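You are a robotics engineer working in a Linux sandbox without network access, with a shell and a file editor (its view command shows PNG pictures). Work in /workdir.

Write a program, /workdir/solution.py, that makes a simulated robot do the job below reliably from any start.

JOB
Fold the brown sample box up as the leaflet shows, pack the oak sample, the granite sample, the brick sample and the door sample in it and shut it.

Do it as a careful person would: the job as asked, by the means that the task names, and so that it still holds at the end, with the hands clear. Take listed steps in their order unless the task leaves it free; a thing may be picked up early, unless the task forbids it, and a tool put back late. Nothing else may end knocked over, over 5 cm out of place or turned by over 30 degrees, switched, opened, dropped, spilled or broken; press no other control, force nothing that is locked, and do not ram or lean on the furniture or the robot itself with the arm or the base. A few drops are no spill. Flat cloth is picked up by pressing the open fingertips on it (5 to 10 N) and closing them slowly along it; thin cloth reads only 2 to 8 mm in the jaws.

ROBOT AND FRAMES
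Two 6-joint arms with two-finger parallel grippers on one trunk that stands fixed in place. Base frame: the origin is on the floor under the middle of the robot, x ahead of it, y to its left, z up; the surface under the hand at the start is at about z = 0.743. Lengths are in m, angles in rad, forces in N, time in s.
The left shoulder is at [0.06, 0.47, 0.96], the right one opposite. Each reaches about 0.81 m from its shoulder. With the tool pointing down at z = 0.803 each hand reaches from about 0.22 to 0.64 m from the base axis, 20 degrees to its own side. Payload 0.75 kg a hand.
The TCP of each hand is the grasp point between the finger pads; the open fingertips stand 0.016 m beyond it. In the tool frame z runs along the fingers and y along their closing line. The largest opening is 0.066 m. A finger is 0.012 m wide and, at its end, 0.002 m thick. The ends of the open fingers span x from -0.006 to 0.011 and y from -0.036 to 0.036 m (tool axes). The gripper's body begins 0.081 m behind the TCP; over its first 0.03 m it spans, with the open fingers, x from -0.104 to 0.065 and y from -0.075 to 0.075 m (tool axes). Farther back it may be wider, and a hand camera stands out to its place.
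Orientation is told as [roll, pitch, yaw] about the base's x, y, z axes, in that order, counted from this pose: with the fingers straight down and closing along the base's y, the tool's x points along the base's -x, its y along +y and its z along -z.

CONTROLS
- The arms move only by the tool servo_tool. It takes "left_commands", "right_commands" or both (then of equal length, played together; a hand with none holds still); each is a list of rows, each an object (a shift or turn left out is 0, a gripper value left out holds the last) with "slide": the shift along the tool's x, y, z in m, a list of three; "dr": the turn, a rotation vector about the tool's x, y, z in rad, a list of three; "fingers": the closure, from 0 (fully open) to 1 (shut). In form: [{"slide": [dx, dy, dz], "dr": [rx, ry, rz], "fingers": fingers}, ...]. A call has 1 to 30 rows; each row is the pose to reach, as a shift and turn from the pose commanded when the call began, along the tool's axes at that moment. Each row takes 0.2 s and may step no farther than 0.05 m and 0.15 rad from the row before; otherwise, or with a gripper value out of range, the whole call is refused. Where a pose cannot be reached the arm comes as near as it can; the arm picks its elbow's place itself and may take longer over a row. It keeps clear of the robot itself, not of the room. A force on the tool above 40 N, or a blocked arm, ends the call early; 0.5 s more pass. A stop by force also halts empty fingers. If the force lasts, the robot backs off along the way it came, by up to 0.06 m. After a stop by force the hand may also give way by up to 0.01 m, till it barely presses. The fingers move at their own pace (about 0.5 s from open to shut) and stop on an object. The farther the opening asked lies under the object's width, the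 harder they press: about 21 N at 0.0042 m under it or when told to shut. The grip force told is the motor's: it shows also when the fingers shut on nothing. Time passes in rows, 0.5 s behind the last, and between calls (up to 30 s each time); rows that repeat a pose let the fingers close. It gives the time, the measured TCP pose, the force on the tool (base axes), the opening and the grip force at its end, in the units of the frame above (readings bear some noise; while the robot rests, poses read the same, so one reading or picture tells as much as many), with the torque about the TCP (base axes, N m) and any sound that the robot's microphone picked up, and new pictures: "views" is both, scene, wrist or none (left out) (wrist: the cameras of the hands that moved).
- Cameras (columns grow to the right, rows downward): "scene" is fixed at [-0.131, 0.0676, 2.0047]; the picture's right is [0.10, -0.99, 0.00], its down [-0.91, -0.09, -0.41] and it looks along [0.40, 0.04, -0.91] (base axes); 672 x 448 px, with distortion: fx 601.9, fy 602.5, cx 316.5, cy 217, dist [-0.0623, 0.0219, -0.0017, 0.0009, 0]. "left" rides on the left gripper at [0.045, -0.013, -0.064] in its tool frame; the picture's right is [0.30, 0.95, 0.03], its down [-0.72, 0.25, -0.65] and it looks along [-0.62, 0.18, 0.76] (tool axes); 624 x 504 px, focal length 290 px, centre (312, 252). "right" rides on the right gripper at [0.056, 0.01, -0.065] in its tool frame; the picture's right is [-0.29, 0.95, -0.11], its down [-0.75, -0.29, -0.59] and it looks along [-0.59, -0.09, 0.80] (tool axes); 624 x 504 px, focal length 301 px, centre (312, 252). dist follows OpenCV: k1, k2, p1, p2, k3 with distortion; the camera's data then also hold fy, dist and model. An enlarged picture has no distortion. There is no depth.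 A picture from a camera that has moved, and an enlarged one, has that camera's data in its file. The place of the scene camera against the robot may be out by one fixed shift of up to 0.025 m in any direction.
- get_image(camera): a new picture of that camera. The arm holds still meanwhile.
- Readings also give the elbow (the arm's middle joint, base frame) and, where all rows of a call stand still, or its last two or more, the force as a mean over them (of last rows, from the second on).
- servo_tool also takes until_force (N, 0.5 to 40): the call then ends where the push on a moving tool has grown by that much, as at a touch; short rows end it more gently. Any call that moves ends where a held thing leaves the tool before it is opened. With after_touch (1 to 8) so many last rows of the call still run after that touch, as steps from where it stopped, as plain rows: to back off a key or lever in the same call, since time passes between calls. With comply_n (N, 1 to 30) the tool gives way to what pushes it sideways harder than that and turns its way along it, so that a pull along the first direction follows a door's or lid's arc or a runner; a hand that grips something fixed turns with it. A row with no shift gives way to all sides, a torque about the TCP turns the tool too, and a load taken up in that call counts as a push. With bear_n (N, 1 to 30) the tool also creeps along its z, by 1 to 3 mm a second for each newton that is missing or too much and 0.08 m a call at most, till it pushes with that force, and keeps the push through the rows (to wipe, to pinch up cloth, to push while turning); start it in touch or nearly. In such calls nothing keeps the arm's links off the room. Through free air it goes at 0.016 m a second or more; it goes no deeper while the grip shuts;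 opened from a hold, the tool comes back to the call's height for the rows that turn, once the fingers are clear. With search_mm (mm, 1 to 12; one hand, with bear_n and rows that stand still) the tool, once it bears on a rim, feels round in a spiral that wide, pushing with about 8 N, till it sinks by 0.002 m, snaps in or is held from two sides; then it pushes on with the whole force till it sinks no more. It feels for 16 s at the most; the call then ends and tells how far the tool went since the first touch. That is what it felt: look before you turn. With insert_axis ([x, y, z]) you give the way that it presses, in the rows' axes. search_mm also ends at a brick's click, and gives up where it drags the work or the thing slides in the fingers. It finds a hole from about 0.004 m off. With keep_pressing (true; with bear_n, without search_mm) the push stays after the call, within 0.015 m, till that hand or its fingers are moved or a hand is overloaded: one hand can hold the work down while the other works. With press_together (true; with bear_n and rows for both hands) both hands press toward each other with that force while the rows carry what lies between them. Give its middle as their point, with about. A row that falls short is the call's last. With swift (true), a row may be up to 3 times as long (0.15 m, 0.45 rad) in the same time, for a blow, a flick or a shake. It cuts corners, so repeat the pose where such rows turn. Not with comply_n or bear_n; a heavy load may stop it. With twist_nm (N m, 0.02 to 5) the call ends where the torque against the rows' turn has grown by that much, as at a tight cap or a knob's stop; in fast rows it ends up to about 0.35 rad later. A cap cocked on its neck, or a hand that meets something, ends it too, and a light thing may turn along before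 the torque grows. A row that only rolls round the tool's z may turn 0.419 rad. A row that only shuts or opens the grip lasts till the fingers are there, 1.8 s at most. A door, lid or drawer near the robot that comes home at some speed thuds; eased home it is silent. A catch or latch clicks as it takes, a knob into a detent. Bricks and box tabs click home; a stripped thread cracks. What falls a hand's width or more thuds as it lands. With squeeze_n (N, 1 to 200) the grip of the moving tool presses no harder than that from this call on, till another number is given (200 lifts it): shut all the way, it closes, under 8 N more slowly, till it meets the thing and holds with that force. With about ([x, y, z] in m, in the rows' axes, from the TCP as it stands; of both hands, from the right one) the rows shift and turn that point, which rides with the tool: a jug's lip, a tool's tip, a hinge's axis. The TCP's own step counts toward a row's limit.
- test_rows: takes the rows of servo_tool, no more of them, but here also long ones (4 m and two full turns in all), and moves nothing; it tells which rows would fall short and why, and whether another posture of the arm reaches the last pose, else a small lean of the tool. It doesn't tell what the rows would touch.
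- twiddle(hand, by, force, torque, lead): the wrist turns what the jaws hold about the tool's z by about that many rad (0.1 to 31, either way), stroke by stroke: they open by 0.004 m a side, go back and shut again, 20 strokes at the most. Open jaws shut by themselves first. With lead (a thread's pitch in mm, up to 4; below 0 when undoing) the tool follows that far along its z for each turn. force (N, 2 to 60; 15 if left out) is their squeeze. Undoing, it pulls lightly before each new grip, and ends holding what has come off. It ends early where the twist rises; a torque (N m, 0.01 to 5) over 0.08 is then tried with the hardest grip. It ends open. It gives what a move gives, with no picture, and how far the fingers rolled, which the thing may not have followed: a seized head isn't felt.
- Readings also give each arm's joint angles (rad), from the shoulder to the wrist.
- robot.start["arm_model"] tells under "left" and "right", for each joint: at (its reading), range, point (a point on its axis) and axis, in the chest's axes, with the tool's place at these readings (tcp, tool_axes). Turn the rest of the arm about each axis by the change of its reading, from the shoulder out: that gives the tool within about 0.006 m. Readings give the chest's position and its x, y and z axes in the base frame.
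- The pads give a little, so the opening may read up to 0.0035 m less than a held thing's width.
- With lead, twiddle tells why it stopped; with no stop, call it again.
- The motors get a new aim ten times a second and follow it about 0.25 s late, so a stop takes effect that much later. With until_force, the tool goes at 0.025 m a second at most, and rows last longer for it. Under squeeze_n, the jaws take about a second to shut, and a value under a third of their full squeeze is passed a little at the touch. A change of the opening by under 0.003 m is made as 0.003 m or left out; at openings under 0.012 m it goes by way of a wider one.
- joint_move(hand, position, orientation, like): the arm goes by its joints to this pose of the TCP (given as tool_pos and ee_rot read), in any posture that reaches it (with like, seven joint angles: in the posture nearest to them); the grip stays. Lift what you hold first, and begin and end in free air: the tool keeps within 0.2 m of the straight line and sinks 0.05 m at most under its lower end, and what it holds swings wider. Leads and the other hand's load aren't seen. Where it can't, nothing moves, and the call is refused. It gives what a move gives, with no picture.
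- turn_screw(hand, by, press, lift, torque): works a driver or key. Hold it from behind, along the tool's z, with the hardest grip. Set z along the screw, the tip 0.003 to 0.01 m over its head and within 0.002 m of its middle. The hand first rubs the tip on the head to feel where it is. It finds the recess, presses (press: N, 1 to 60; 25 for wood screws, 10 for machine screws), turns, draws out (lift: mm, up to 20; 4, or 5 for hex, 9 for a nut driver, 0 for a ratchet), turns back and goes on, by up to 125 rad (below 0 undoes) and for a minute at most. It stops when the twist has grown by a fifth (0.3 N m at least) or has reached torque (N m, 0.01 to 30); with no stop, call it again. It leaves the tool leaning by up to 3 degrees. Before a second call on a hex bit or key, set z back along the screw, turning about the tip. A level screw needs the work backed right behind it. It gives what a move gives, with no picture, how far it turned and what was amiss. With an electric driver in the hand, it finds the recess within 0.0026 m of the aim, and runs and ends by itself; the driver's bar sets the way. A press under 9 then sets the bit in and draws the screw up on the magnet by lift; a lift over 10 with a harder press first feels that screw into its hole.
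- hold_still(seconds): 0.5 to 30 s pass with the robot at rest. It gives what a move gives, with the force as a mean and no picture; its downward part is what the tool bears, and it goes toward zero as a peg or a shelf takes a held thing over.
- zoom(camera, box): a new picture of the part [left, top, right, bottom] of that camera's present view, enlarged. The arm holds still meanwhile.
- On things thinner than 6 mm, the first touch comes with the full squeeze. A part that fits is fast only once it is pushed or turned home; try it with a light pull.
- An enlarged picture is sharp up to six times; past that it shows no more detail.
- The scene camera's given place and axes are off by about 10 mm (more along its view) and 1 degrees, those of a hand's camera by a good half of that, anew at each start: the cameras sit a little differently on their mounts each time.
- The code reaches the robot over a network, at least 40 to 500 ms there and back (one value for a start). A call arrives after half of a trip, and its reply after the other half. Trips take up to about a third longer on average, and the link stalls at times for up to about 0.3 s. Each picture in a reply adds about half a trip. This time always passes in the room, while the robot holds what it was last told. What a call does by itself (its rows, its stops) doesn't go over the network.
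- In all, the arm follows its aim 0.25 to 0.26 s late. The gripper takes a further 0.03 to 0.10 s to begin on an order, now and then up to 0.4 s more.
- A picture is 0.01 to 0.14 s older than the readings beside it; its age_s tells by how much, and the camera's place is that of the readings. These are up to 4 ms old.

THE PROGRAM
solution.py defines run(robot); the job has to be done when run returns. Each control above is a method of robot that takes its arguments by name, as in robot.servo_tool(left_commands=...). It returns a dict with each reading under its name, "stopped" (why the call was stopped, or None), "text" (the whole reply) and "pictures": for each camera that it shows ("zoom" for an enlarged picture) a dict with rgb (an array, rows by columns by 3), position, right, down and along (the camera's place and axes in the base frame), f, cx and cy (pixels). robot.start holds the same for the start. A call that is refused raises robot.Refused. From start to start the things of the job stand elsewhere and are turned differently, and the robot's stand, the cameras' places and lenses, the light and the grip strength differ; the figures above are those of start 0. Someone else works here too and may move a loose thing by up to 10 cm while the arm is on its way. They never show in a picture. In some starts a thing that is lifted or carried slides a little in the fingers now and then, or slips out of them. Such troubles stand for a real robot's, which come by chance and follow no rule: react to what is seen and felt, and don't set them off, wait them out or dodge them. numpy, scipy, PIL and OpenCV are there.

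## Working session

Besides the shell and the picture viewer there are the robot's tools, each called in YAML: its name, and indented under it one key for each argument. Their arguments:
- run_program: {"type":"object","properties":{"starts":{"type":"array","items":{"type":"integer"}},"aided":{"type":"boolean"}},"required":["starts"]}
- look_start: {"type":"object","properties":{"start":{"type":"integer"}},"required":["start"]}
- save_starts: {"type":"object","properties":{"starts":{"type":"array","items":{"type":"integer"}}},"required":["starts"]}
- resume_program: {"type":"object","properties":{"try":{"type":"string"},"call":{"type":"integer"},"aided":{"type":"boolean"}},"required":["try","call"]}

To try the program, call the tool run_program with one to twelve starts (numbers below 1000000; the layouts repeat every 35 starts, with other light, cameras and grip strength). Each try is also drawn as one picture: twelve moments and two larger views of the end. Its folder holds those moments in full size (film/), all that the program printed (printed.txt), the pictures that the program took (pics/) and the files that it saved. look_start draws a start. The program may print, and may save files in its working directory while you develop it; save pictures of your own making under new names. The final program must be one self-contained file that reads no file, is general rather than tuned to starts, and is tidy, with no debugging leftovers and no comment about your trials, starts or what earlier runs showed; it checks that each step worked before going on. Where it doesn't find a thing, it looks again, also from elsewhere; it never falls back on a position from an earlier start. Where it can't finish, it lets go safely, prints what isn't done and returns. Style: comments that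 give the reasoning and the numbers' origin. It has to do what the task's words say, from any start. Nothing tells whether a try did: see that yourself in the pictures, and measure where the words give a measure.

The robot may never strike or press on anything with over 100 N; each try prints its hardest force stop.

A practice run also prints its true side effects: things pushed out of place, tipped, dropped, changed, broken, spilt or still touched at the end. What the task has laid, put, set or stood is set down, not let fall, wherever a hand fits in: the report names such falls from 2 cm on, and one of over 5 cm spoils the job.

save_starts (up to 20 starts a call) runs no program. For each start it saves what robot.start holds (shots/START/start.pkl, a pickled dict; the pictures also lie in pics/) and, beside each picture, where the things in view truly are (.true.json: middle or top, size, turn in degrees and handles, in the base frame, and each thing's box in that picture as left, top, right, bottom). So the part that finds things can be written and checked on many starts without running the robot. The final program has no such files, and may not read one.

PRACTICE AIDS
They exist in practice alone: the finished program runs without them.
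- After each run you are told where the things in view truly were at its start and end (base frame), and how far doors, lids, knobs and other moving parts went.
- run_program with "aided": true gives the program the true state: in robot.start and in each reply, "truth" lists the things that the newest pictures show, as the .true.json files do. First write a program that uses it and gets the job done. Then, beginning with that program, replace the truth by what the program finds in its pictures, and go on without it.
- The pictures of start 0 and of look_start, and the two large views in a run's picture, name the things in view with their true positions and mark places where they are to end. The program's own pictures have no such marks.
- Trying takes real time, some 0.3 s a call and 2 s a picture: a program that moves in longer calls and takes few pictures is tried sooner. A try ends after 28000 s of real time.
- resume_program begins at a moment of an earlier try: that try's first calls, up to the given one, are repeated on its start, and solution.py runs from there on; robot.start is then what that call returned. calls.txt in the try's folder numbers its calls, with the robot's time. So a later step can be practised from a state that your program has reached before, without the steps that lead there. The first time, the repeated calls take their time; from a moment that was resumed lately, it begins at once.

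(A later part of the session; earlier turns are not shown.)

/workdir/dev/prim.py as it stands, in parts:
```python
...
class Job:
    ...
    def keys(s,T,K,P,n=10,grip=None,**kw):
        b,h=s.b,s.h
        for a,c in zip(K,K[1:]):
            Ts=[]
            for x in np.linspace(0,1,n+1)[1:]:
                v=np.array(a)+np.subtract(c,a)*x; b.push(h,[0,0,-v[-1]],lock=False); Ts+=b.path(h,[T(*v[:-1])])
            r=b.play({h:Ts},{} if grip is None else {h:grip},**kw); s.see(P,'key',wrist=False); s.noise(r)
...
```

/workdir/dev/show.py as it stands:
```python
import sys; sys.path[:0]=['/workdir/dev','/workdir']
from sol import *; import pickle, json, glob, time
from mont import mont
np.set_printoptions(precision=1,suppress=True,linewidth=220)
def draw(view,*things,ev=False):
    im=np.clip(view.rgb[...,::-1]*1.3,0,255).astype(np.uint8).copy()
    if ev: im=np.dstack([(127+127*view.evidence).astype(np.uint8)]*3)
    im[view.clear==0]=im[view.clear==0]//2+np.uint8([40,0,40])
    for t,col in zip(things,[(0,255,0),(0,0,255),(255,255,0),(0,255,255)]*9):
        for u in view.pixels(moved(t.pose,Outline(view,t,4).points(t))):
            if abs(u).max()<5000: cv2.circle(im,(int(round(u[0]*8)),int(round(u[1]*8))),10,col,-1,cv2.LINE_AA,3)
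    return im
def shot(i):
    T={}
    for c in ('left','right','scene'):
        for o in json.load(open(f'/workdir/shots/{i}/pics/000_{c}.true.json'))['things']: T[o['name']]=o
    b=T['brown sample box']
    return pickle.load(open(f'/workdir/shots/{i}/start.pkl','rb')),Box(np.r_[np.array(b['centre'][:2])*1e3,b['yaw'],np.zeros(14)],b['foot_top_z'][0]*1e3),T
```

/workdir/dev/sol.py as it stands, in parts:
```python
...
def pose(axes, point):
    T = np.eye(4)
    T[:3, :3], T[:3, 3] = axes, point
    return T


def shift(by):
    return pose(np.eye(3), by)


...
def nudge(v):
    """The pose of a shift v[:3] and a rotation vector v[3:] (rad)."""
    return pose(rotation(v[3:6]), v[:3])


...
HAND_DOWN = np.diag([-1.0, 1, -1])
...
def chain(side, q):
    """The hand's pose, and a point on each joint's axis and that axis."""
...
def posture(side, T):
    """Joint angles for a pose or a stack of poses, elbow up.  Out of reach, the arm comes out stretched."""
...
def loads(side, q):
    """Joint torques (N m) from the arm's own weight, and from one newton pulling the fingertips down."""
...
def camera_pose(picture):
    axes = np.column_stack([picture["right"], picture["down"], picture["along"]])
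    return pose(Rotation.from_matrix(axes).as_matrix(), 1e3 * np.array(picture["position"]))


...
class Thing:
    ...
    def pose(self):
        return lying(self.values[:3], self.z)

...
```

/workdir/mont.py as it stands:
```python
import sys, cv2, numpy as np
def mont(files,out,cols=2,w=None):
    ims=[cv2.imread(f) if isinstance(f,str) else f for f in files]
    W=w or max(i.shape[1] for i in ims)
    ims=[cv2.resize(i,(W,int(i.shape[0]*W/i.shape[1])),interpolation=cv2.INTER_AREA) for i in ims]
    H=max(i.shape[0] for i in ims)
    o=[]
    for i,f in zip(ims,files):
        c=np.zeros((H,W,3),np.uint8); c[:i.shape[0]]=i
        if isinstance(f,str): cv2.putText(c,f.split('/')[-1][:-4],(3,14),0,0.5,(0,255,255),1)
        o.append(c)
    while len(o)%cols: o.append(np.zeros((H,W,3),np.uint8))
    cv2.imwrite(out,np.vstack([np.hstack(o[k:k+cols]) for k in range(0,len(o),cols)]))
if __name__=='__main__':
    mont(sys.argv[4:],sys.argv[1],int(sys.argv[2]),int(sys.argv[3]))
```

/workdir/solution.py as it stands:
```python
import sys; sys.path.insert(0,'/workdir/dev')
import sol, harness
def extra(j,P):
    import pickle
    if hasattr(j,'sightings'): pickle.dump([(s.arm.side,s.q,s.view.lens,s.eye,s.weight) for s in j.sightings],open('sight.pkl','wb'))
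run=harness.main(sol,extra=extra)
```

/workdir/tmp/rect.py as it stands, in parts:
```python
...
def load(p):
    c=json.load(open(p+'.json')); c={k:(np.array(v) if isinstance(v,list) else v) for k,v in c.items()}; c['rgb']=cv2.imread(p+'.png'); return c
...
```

```bash
cd /workdir && for n in 043 044 045; do echo "== $n"; tail -n +4 runs/${n}*/solution.py | cut -c1-330; cut -c1-190 runs/${n}*/printed.txt | tail -22; done; for n in 053 059; do echo "== $n";  cut -c1-170 runs/${n}*/printed.txt | tail -24; done; grep -n "heard" -r runs/045*/calls.txt runs/045*/printed.txt | cut -c1-250
```

```text
== 043
    j=Job(robot); b,h=j.b,j.h; s=j
    try:
        H=hinge(s.B,s.ang,'fw'); P=[0,-.09,.03]; T=inv(H)@b.at(h); k=dict(lean=0,flip=np.sign(T[0,1])); print(s.st(H,k))
        for w,a,n in ((26,88,21),(20,85,20),(14,83,20),(8,85,20),(0,88,20)):
            b.push(h,[0,0,-2],lock=False); r=b.move(h,ht(H,(1.5,n),a,max(w,9)/2,0,**k),step=.002,hold=3,grip=1-w/66); s.see(P,s.st(H,k),wrist=False); s.noise(r)
        r=b.follow(h,[b.aim(h)]*3,grip=1-24/66); s.see(P,'open',wrist=False); s.noise(r)
    except Exception:
        import traceback; print([(f.name,f.lineno) for f in traceback.extract_tb(sys.exc_info()[2])],repr(sys.exc_info()[1])[:300])
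    finally: j.b.save()
2 start 396 377 733 y0.0 t0 fw=89 iw=46 lbe=-8 lfe=90 ls=90 rfe=90 rs=90 wt=95 F-1,-1,6 o32.2 g2
in -29.7,26.9 out 2.5,29.6 op 32.2
4 in -24.4,20.4 out 1.1,22.5 op 25.5 397 378 733 y1.0 t0 iw=58 wt=97 F-4,2,5 o25.5 g2
6 in -21.8,20.4 out -0.7,21.5 op 21.2 397 380 733 y1.0 t0 iw=65 F-4,3,4 o21.2 g6
8 in -17.9,20.8 out 0.3,21.6 op 18.3 398 379 733 y1.0 t0 iw=77 wt=87 F-4,4,7 o18.3 g23
10 in -16.2,20.7 out 1.2,22.1 op 17.4 398 377 733 y1.0 t0 iw=80 wt=85 F5,-1,1 o17.4 g33
12 in -15.6,21.0 out 1.8,23.3 op 17.4 398 377 733 y1.0 t0 F2,0,3 o17.4 g33
14 open 398 373 733 y1.0 t0 iw=75 F3,-1,-1 o22.9 g2
== 044
def run(s,b,h):
        H=hinge(s.B,s.ang,'fw'); P=[0,-.09,.03]; T=inv(H)@b.at(h); k=dict(lean=0,flip=np.sign(T[0,1])); print(s.st(H,k))
        for w,g,a,n in ((26,26,98,14),(20,0,98,13),(16,0,89,13),(13,0,80,13),(10,0,90,13)):
            b.push(h,[0,0,-2],lock=False); r=b.move(h,ht(H,(1.5,n),a,w/2,0,**k),step=.003,turn=.03,hold=3,grip=1-g/66); s.see(P,s.st(H,k),wrist=False); s.noise(r)
        r=b.follow(h,[b.aim(h)]*3,grip=1-24/66); s.see(P,'open',wrist=False); s.noise(r)
2 start 396 377 733 y0.0 t0 fw=89 iw=46 lbe=-8 ls=90 rfe=90 rs=90 wt=95 F-1,-1,6 o32.2 g2
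in -29.7,26.9 out 2.5,29.6 op 32.2
(left the tool)
(left the tool)
6 in -23.3,11.8 out 2.8,18.6 op 26.4 398 378 733 y1.0 t0 iw=69 lfe=90 wt=92 F1,-1,3 o26.4 g5
8 in -12.2,13.8 out -2.7,18.2 op 9.6 399 383 733 y1.0 t0 iw=109 wt=71 F-2,1,7 o9.6 g33
10 in -9.5,16.7 out -1.4,19.6 op 8.1 401 380 736 y1.0 t1 F-4,2,1 o8.1 g29
12 in -7.7,17.9 out 0.3,19.5 op 8.1 400 379 749 y1.0 t9 bw=-2 iw=111 wt=69 F-2,2,0 o8.1 g29
14 in -6.0,14.8 out 2.1,17.8 op 8.1 399 376 733 y0.0 t0 bw=0 F4,-2,-3 o8.1 g29
16 open 399 370 733 y1.0 t0 iw=92 ls=88 rs=88 F4,-2,0 o24.4 g1
== 045
def run(s,b,h):
        H=hinge(s.B,s.ang,'fw'); P=[0,-.08,.01]; T=inv(H)@b.at(h); k=dict(lean=0,flip=np.sign(T[0,1])); print(s.st(H,k))
        for w,g,a,n,sq in ((10,0,90,13,12),(10,0,90,13,6),(10,0,98,13,6),(10,10,90,13,200),(10,10,98,13,200),(10,10,98,5,200),(10,0,100,5,15)):
            b.push(h,[0,0,-6],lock=False); r=b.move(h,ht(H,(1.5,n),a,w/2,0,**k),step=.003,turn=.03,hold=5,grip=1-g/66,squeeze_n=sq); s.see(P,s.st(H,k),wrist=False); s.noise(r)
        b.peek(app(s.B,[.055,-.075,0]),20)
        r=b.follow(h,[b.aim(h)]*3,grip=1-16/66); s.see(P,'open',wrist=False); s.noise(r); b.peek(app(s.B,[.055,-.075,0]),20)
2 start 399 376 733 y0.0 t0 fw=90 iw=111 lbe=-8 lfe=90 ls=89 rfe=90 rs=88 wt=69 F4,-2,-2 o8.1 g29
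in -7.0,14.9 out 1.1,17.9 op 8.1
4 in -6.6,13.9 out 1.8,16.9 op 8.4 400 376 733 y1.0 t0 F-5,2,4 o8.4 g14
6 in -7.0,13.9 out 1.7,16.9 op 8.7 400 376 733 y1.0 t0 F-4,2,3 o8.7 g8
8 in -7.4,13.5 out 2.6,18.0 op 10.1 400 376 733 y1.0 t0 iw=104 wt=77 F1,-2,-0 o10.1 g8
10 in -7.2,13.0 out 0.9,16.1 op 8.1 401 377 733 y1.0 t0 iw=106 wt=74 F-4,2,2 o8.1 g33
12 in -7.5,14.3 out 1.7,18.6 op 9.3 400 377 734 y1.0 t1 iw=102 wt=79 F4,-2,3 o9.3 g33
14 in -7.5,11.5 out 2.0,15.9 op 9.6 400 377 733 y1.0 t0 F-7,2,25 o9.6 g34
['heard: click, click']
16 in -7.4,8.2 out 4.3,13.3 op 11.9 401 377 733 y1.0 t0 F-4,0,16 o11.9 g16
17  401 377 733 y1.0 t0 F-4,0,16 o11.9 g16
19 open 401 377 733 y1.0 t0 F1,0,1 o15.9 g0
20  401 377 733 y1.0 t0 F1,0,1 o15.9 g0
== 053
2 start 402 230 733 y2.0 t0 iw=100 lbe=86 lf=89 llw=87 ls=91 rbe=87 rlw=96 rs=90 F3,1,-2 o1.7 g34
4  402 230 733 y2.0 t0 F3,1,-2 o1.7 g34
6 turned 404 230 733 y2.0 t0 lf=112 F-9,-0,14 o1.7 g33
12 rest 404 230 733 y2.0 t0 lf=65 F-0,0,-2 o39.7 g0
14  404 230 733 y2.0 t0 F-0,0,-2 o39.7 g0
22 (141, 135, 3, 4) 407 231 733 y2.0 t0 llw=138 F-5,2,13 o2.0 g33
25 (168, 92, 24, 8) 407 231 733 y1.0 t0 llw=169 F4,-2,2 o23.2 g0
27 (98, 98, 20, 0) 411 228 733 y-1.0 t0 llw=97 F4,0,-3 o20.3 g0
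30 rest 410 228 733 y-1.0 t0 lfe=90 F-1,0,-3 o20.3 g0
[[ 0.2764  0.7241  0.4421 -1.3487  1.7455  1.1646]]
39 key 411 260 792 y0.0 t41 bw=35 fw=90 rfe=90 wt=79 F5,-2,-1 o8.7 g33
41 key 411 324 814 y-1.0 t91 bw=91 lbe=92 rbe=92 F-6,-0,16 o8.7 g33
43 key 411 324 814 y-1.0 t91 F-7,-0,17 o8.7 g33
45 key 411 256 790 y-1.0 t44 bw=44 lbe=88 rbe=87 F0,0,-4 o8.4 g33
47 key 410 228 734 y0.0 t1 bw=35 iw=102 F-5,4,0 o8.4 g33
51 rest 410 228 733 y0.0 t0 F0,-2,-2 o33.3 g0
0.0403
0.042
miss granite
0.0455
201 packed 409 226 733 y-1.0 t0 bw=33 rbe=85 F-0,0,-3 o51.0 g0
STOP 991.2 stopped in row 20 (left hand): the force on the tool passed its limit at 49 N (the readings are from after the stop); the commanded pose is now the measured on
209 (91, 150, 90.30000000000001, 66, 36, 2) 413 220 733 y0.0 t0 bw=90 l=39 lf=62 F-4,4,4 o66.1 g0
[('run', 6), ('run', 7), ('shut2', 351), ('go', 341), ('noise', 176)] AssertionError()
== 059
3 start 0 yNone tNone bw=90 l=36 lf=61 llw=96 ls=91 rlw=96 rs=89 F1,1,-2 o66.1 g0
6 (89, 150, 88, 58, 32, 2) 0 yNone tNone l=60 F4,-4,-0 o57.1 g0
8 (152, 85, 2) 0 yNone tNone bw=85 l=69 lf=79 F-4,4,1 o48.4 g1
10 (154, 108, 2) 0 yNone tNone l=71 lf=94 F-4,3,1 o36.0 g0
12 (165, 108, 2) 0 yNone tNone bw=87 l=80 F-5,3,2 o36.0 g0
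14 (88, 167, 115, 44, 32, 4) 0 yNone tNone fw=90 l=82 F5,-5,-0 o42.3 g1
16 (88, 174, 100, 55, 32, 5) 0 yNone tNone l=89 lf=90 wt=78 F5,-4,-2 o55.7 g0
18 (90, 181, 100, 60, 32, 12) 0 yNone tNone bw=90 iw=101 l=92 lf=88 rfe=90 F-5,5,14 o59.7 g2
21 rest 413 224 733 y0.0 t0 bw=88 l=94 lf=86 rbe=90 F1,1,-2 o58.9 g0
23 rest 413 224 733 y0.0 t0 F1,1,-2 o58.9 g0
runs/045_start11/printed.txt:9:['heard: click, click']
```

```bash
cd /workdir && cat > tmp/t.py <<'E'
from show import *
L=pickle.load(open('runs/061_start1/log.pkl','rb'))
for e in L[30:]:
    if e['call']=='servo_tool': print(e['n'],np.array(e['left_tool_pos'])*1e3,e['at'][:3,3],e['left_ft_force'],np.round(e['st']['left'][1],2)*100)
np.set_printoptions(precision=2)
for r in ('061_start1','061_start5','061_start11'):
  L=pickle.load(open(f'runs/{r}/log.pkl','rb'))
  for h in ('left',):
    D=[]
    for e,n in zip(L,L[1:]):
        if e['call']=='servo_tool' and n['call']=='get_image' and e['st'][h][4] and abs(e[h+'_ft_force'][2])<6 and e[h+'_tool_pos'][2]>.8:
            C,q,dr,row,k=e['st'][h]; C=C@nudge(np.r_[np.array(row['slide'])*1e3,row['dr']])
            T=pose(Rotation.from_euler('xyz',e[h+'_ee_rot']).as_matrix()@HAND_DOWN,1e3*np.array(e[h+'_tool_pos']))@shift(16*Z)
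            qc,qm=posture(h,C),posture(h,T); D.append((qm-qc,loads(h,qm)[0],dr,qm-q))
    D=np.array(D); print(r,h,len(D),'resid now',D[:,3].mean(0)*1e3,D[:,3].std(0)*1e3)
    for j in range(6):
        A=np.c_[D[:,1,j],-D[:,2,j],np.ones(len(D))]; x=np.linalg.lstsq(A,D[:,0,j],rcond=None)[0]; print('  ',j,x*1e3,'%.1f'%(1e3*(A@x-D[:,0,j]).std()))
E
./py tmp/t.py
```

```text
32 [506.  342.8 881.7] [510.8 344.3 872.3] [1.3, -1.3, -3.3] [-39.  34.  17.  30.  85. 203.]
34 [562.5 341.1 841.5] [589.4 348.8 756.9] [-6.0, 1.4, 0.6] [-22.  90. -46.  -4. 113. -22.]
35 [589.4 343.2 771. ] [589.4 348.8 756.9] [0.6, -1.2, 0.7] [-22.  90. -46.  -4. 113. -22.]
36 [586.5 343.8 750.4] [589.4 348.8 736.9] [-4.5, 1.4, 8.0] [-22.  94. -46.  -4. 110. -22.]
37 [490.5 158.8 771.1] [495.1 168.  756.9] [0.8, -0.9, 1.1] [-61.  86. -37.  -4. 108. -60.]
38 [487.4 161.3 751.3] [495.1 168.  736.9] [-2.5, 1.4, 8.3] [-61.  89. -37.  -4. 105. -60.]
39 [544.5  76.5 841.4] [549.1  83.2 824.5] [-1.7, 0.3, 0.3] [ -67.  119. -127.   -4.  154.  -67.]
40 [547.   74.5 835.5] [554.7  78.8 825.3] [-1.2, 1.5, 1.6] [ -67.  119. -127.   -4.  150.  -67.]
41 [547.7  72.9 834.4] [555.5  78.2 825.5] [-1.2, 0.9, 1.4] [ -67.  119. -127.   -4.  150.  -67.]
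42 [547.   72.5 827.9] [556.3  77.5 825.6] [1.9, -1.9, -0.6] [ -67.  119. -127.   -4.  149.  -67.]
43 [548.7  71.9 832.7] [557.2  76.9 825.8] [1.0, -0.4, 0.2] [ -67.  119. -127.   -4.  149.  -67.]
44 [547.6  72.6 824.8] [558.   76.2 826. ] [-1.8, 2.0, -1.0] [ -67.  119. -127.   -4.  148.  -67.]
061_start1 left 13 resid now [ 1.97 -7.31  9.72 -2.64 -6.61  5.41] [11.68 17.56 30.08  4.11 13.27 12.93]
   0 [ 0.   -0.88  2.86] 11.1
   1 [ 1.88 24.05 -6.  ] 14.7
   2 [-48.21  31.64 207.94] 21.5
   3 [10.38  2.7  -2.72] 3.2
   4 [56.4   6.74 -4.55] 6.9
   5 [809.85   1.03  11.62] 7.5
061_start5 left 24 resid now [  1.36 -15.24  14.27  -1.05  -3.87   1.2 ] [13.95 13.23 15.83  5.02  6.39 13.5 ]
   0 [ 0.   10.65  0.78] 11.7
   1 [-1.62 12.83  0.64] 9.6
   2 [-6.63 17.77 44.88] 11.1
   3 [-12.78   3.93  -0.93] 4.5
   4 [19.94  3.17 -0.53] 5.3
   5 [511.46   3.     4.64] 9.5
061_start11 left 27 resid now [ -4.2  -10.03  13.53  -0.84  -7.78  -1.41] [ 9.96 10.88 17.45  2.96  7.77 10.74]
   0 [ 0.    5.59 -4.29] 9.6
   1 [  2.26  20.59 -11.51] 8.8
   2 [ 1.22 17.73 18.13] 15.0
   3 [ 5.11  2.27 -1.27] 2.8
   4 [32.1   5.65 -5.58] 5.6
   5 [437.68   2.52   2.93] 6.3
```

```bash
cd /workdir && cat > tmp/t.py <<'E'
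from show import *
np.set_printoptions(precision=2)
for r in ('061_start5','061_start11'):
  L=pickle.load(open(f'runs/{r}/log.pkl','rb')); h='left'; k=0
  for e,n in zip(L,L[1:]):
        if e['call']=='servo_tool' and n['call']=='get_image' and h in n['pictures']:
            T=pose(Rotation.from_euler('xyz',e[h+'_ee_rot']).as_matrix()@HAND_DOWN,1e3*np.array(e[h+'_tool_pos']))@shift(16*Z)
            C,q,dr,row,kk=e['st'][h]; C=C@nudge(np.r_[np.array(row['slide'])*1e3,row['dr']])
            k+=1
            if k<9: print(e['n'],(inv(T)@camera_pose(n['pictures'][h]))[:3,3],'left_tool_pos' in n,(posture(h,T)-q)*1e3,dr,T[:3,3]-chain(h,q)[0][:3,3])
print(n.keys()); print([e for e in L if e['call']=='servo_tool'][-3]['text'])
E
./py tmp/t.py
```

```text
9 [ 46.52 -13.89 -77.97] False [ 10.39 -10.5    4.55  -1.44   3.01  11.03] [-1. -1.  1.  1.  1.  1.] [-1.41  2.09  0.29]
11 [ 46.14 -13.26 -78.2 ] False [  2.42 -25.99  27.29   1.72  -1.98   3.44] [-1.  1. -1.  1.  1.  1.] [-5.71  4.98  2.3 ]
14 [ 46.52 -13.54 -78.37] False [ -4.27 -28.07  23.73  -5.26  -1.43  -4.89] [ 1.    1.   -1.   -1.   -0.56  1.  ] [-1.46 -6.96  2.81]
16 [ 46.3  -14.12 -78.13] False [ 23.49 -16.06   9.51  -0.09   1.03  28.  ] [-1. -1.  1.  1. -1. -1.] [-5.    3.4   1.46]
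18 [ 46.36 -13.53 -78.15] False [  8.59 -30.14  31.07   1.21   0.03   1.28] [ 1.    0.98 -0.98 -1.    0.97  1.  ] [-8.89 -2.64  3.63]
20 [ 46.5  -14.56 -77.91] False [-16.08   6.05 -10.31   6.17   1.35 -19.98] [-0.81 -1.    1.   -1.   -1.    1.  ] [ 3.83 -0.87  0.83]
22 [ 46.41 -13.87 -78.19] False [ -1.26 -17.13  22.55  -0.87  -8.54   5.05] [-1.    0.98 -0.98  1.    0.97 -1.  ] [-4.86  0.53  0.65]
24 [ 46.32 -13.37 -78.29] False [ -2.25 -17.29  14.45  -2.91   5.16  -3.31] [-1.   -1.    1.   -1.    0.98 -1.  ] [-4.37  3.2   1.13]
9 [ 55.99  -8.64 -82.67] False [-5.6  -7.83 11.45  3.47 -5.01 -9.5 ] [-1.  1. -1. -1.  1. -1.] [-2.65  0.31 -0.29]
11 [ 55.9   -8.45 -82.5 ] False [ -5.55 -37.26  66.08   0.8  -29.52   2.23] [-1.    1.   -1.   -1.    1.    0.61] [-6.13  1.14  1.13]
13 [ 56.18  -8.6  -82.12] False [-24.48 -14.68   1.5   -2.78  -3.44 -29.44] [ 1. -1.  1. -1. -1.  1.] [-0.6  -8.33  4.33]
15 [ 55.68  -8.55 -82.33] False [ 1.2   0.02  1.03  1.06 -1.44 -0.84] [-1. -1.  1.  1. -1. -1.] [ 0.12  0.56 -0.24]
17 [ 55.92  -8.58 -82.28] False [ -8.63 -33.92  48.86  -5.9  -17.36  -2.3 ] [ 1.    0.93 -0.92 -1.    0.89  1.  ] [-9.84 -2.83  4.06]
19 [ 56.36  -8.48 -82.26] False [  1.85  12.43 -19.15   2.57   7.9    0.95] [-1.   -1.    1.    1.   -1.   -0.51] [ 4.78 -0.56  0.09]
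21 [ 55.93  -8.37 -82.63] False [ -7.85 -11.82  17.36   3.53  -8.    -5.75] [-1.    0.9  -0.82 -1.    0.84 -0.98] [-3.23 -2.2   1.44]
23 [ 55.85  -8.56 -82.72] False [-3.77 -2.03  2.94 -2.17 -3.66 -0.68] [-1.   -1.    1.    0.36 -1.   -0.98] [-1.55 -1.01  0.15]
dict_keys(['stopped', 'text', 't', 'left_tool_pos', 'left_ee_rot', 'left_ft_force', 'left_torque', 'left_opening', 'left_grasp_force', 'left_joint angles', 'left_elbow', 'right_tool_pos', 'right_ee_rot', 'right_ft_force', 'right_torque', 'right_opening', 'right_grasp_force', 'right_joint angles', 'right_elbow', "left joints allow a turn about the tool's z of", 'chest position', 'chest axes', 'stops so far', 'stopped in row 3 (left hand)', 'truth', 'call', 'n', 'pictures', 'at', 'st'])
t: 478.4
left_tool_pos: [0.3183, 0.1168, 0.7646]
left_ee_rot: [0.44, 0.04, 1.681]
left_ft_force: [-10.2, 14.2, 33.7]
left_torque: [0.04, -0.75, 0.07]
left_opening: 0.0571
left_grasp_force: 11.7
left_joint angles: [0.777, 0.757, 0.0, 1.508, 0.396, 1.164, 2.238]
left_elbow: [0.2379, 0.2949, 1.137]
right_tool_pos: [0.2839, -0.3444, 0.9845]
right_ee_rot: [-0.077, -0.03, 0.023]
right_ft_force: [2.8, 1.7, 0.4]
right_torque: [0.03, -0.05, -0.02]
right_opening: 0.0661
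right_grasp_force: 0.1
right_joint angles: [0.574, -0.293, 0.0, 2.136, -0.084, 1.314, 0.574]
right_elbow: [0.0352, -0.4859, 1.2641]
left joints allow a turn about the tool's z of: [5.236, -0.698]
chest position: [-0.0005, -0.0001, 0.96]
chest axes: [[1.0, 0.0, 0.0005], [0.0, 1.0, -0.0001], [-0.0005, 0.0001, 1.0]]
```

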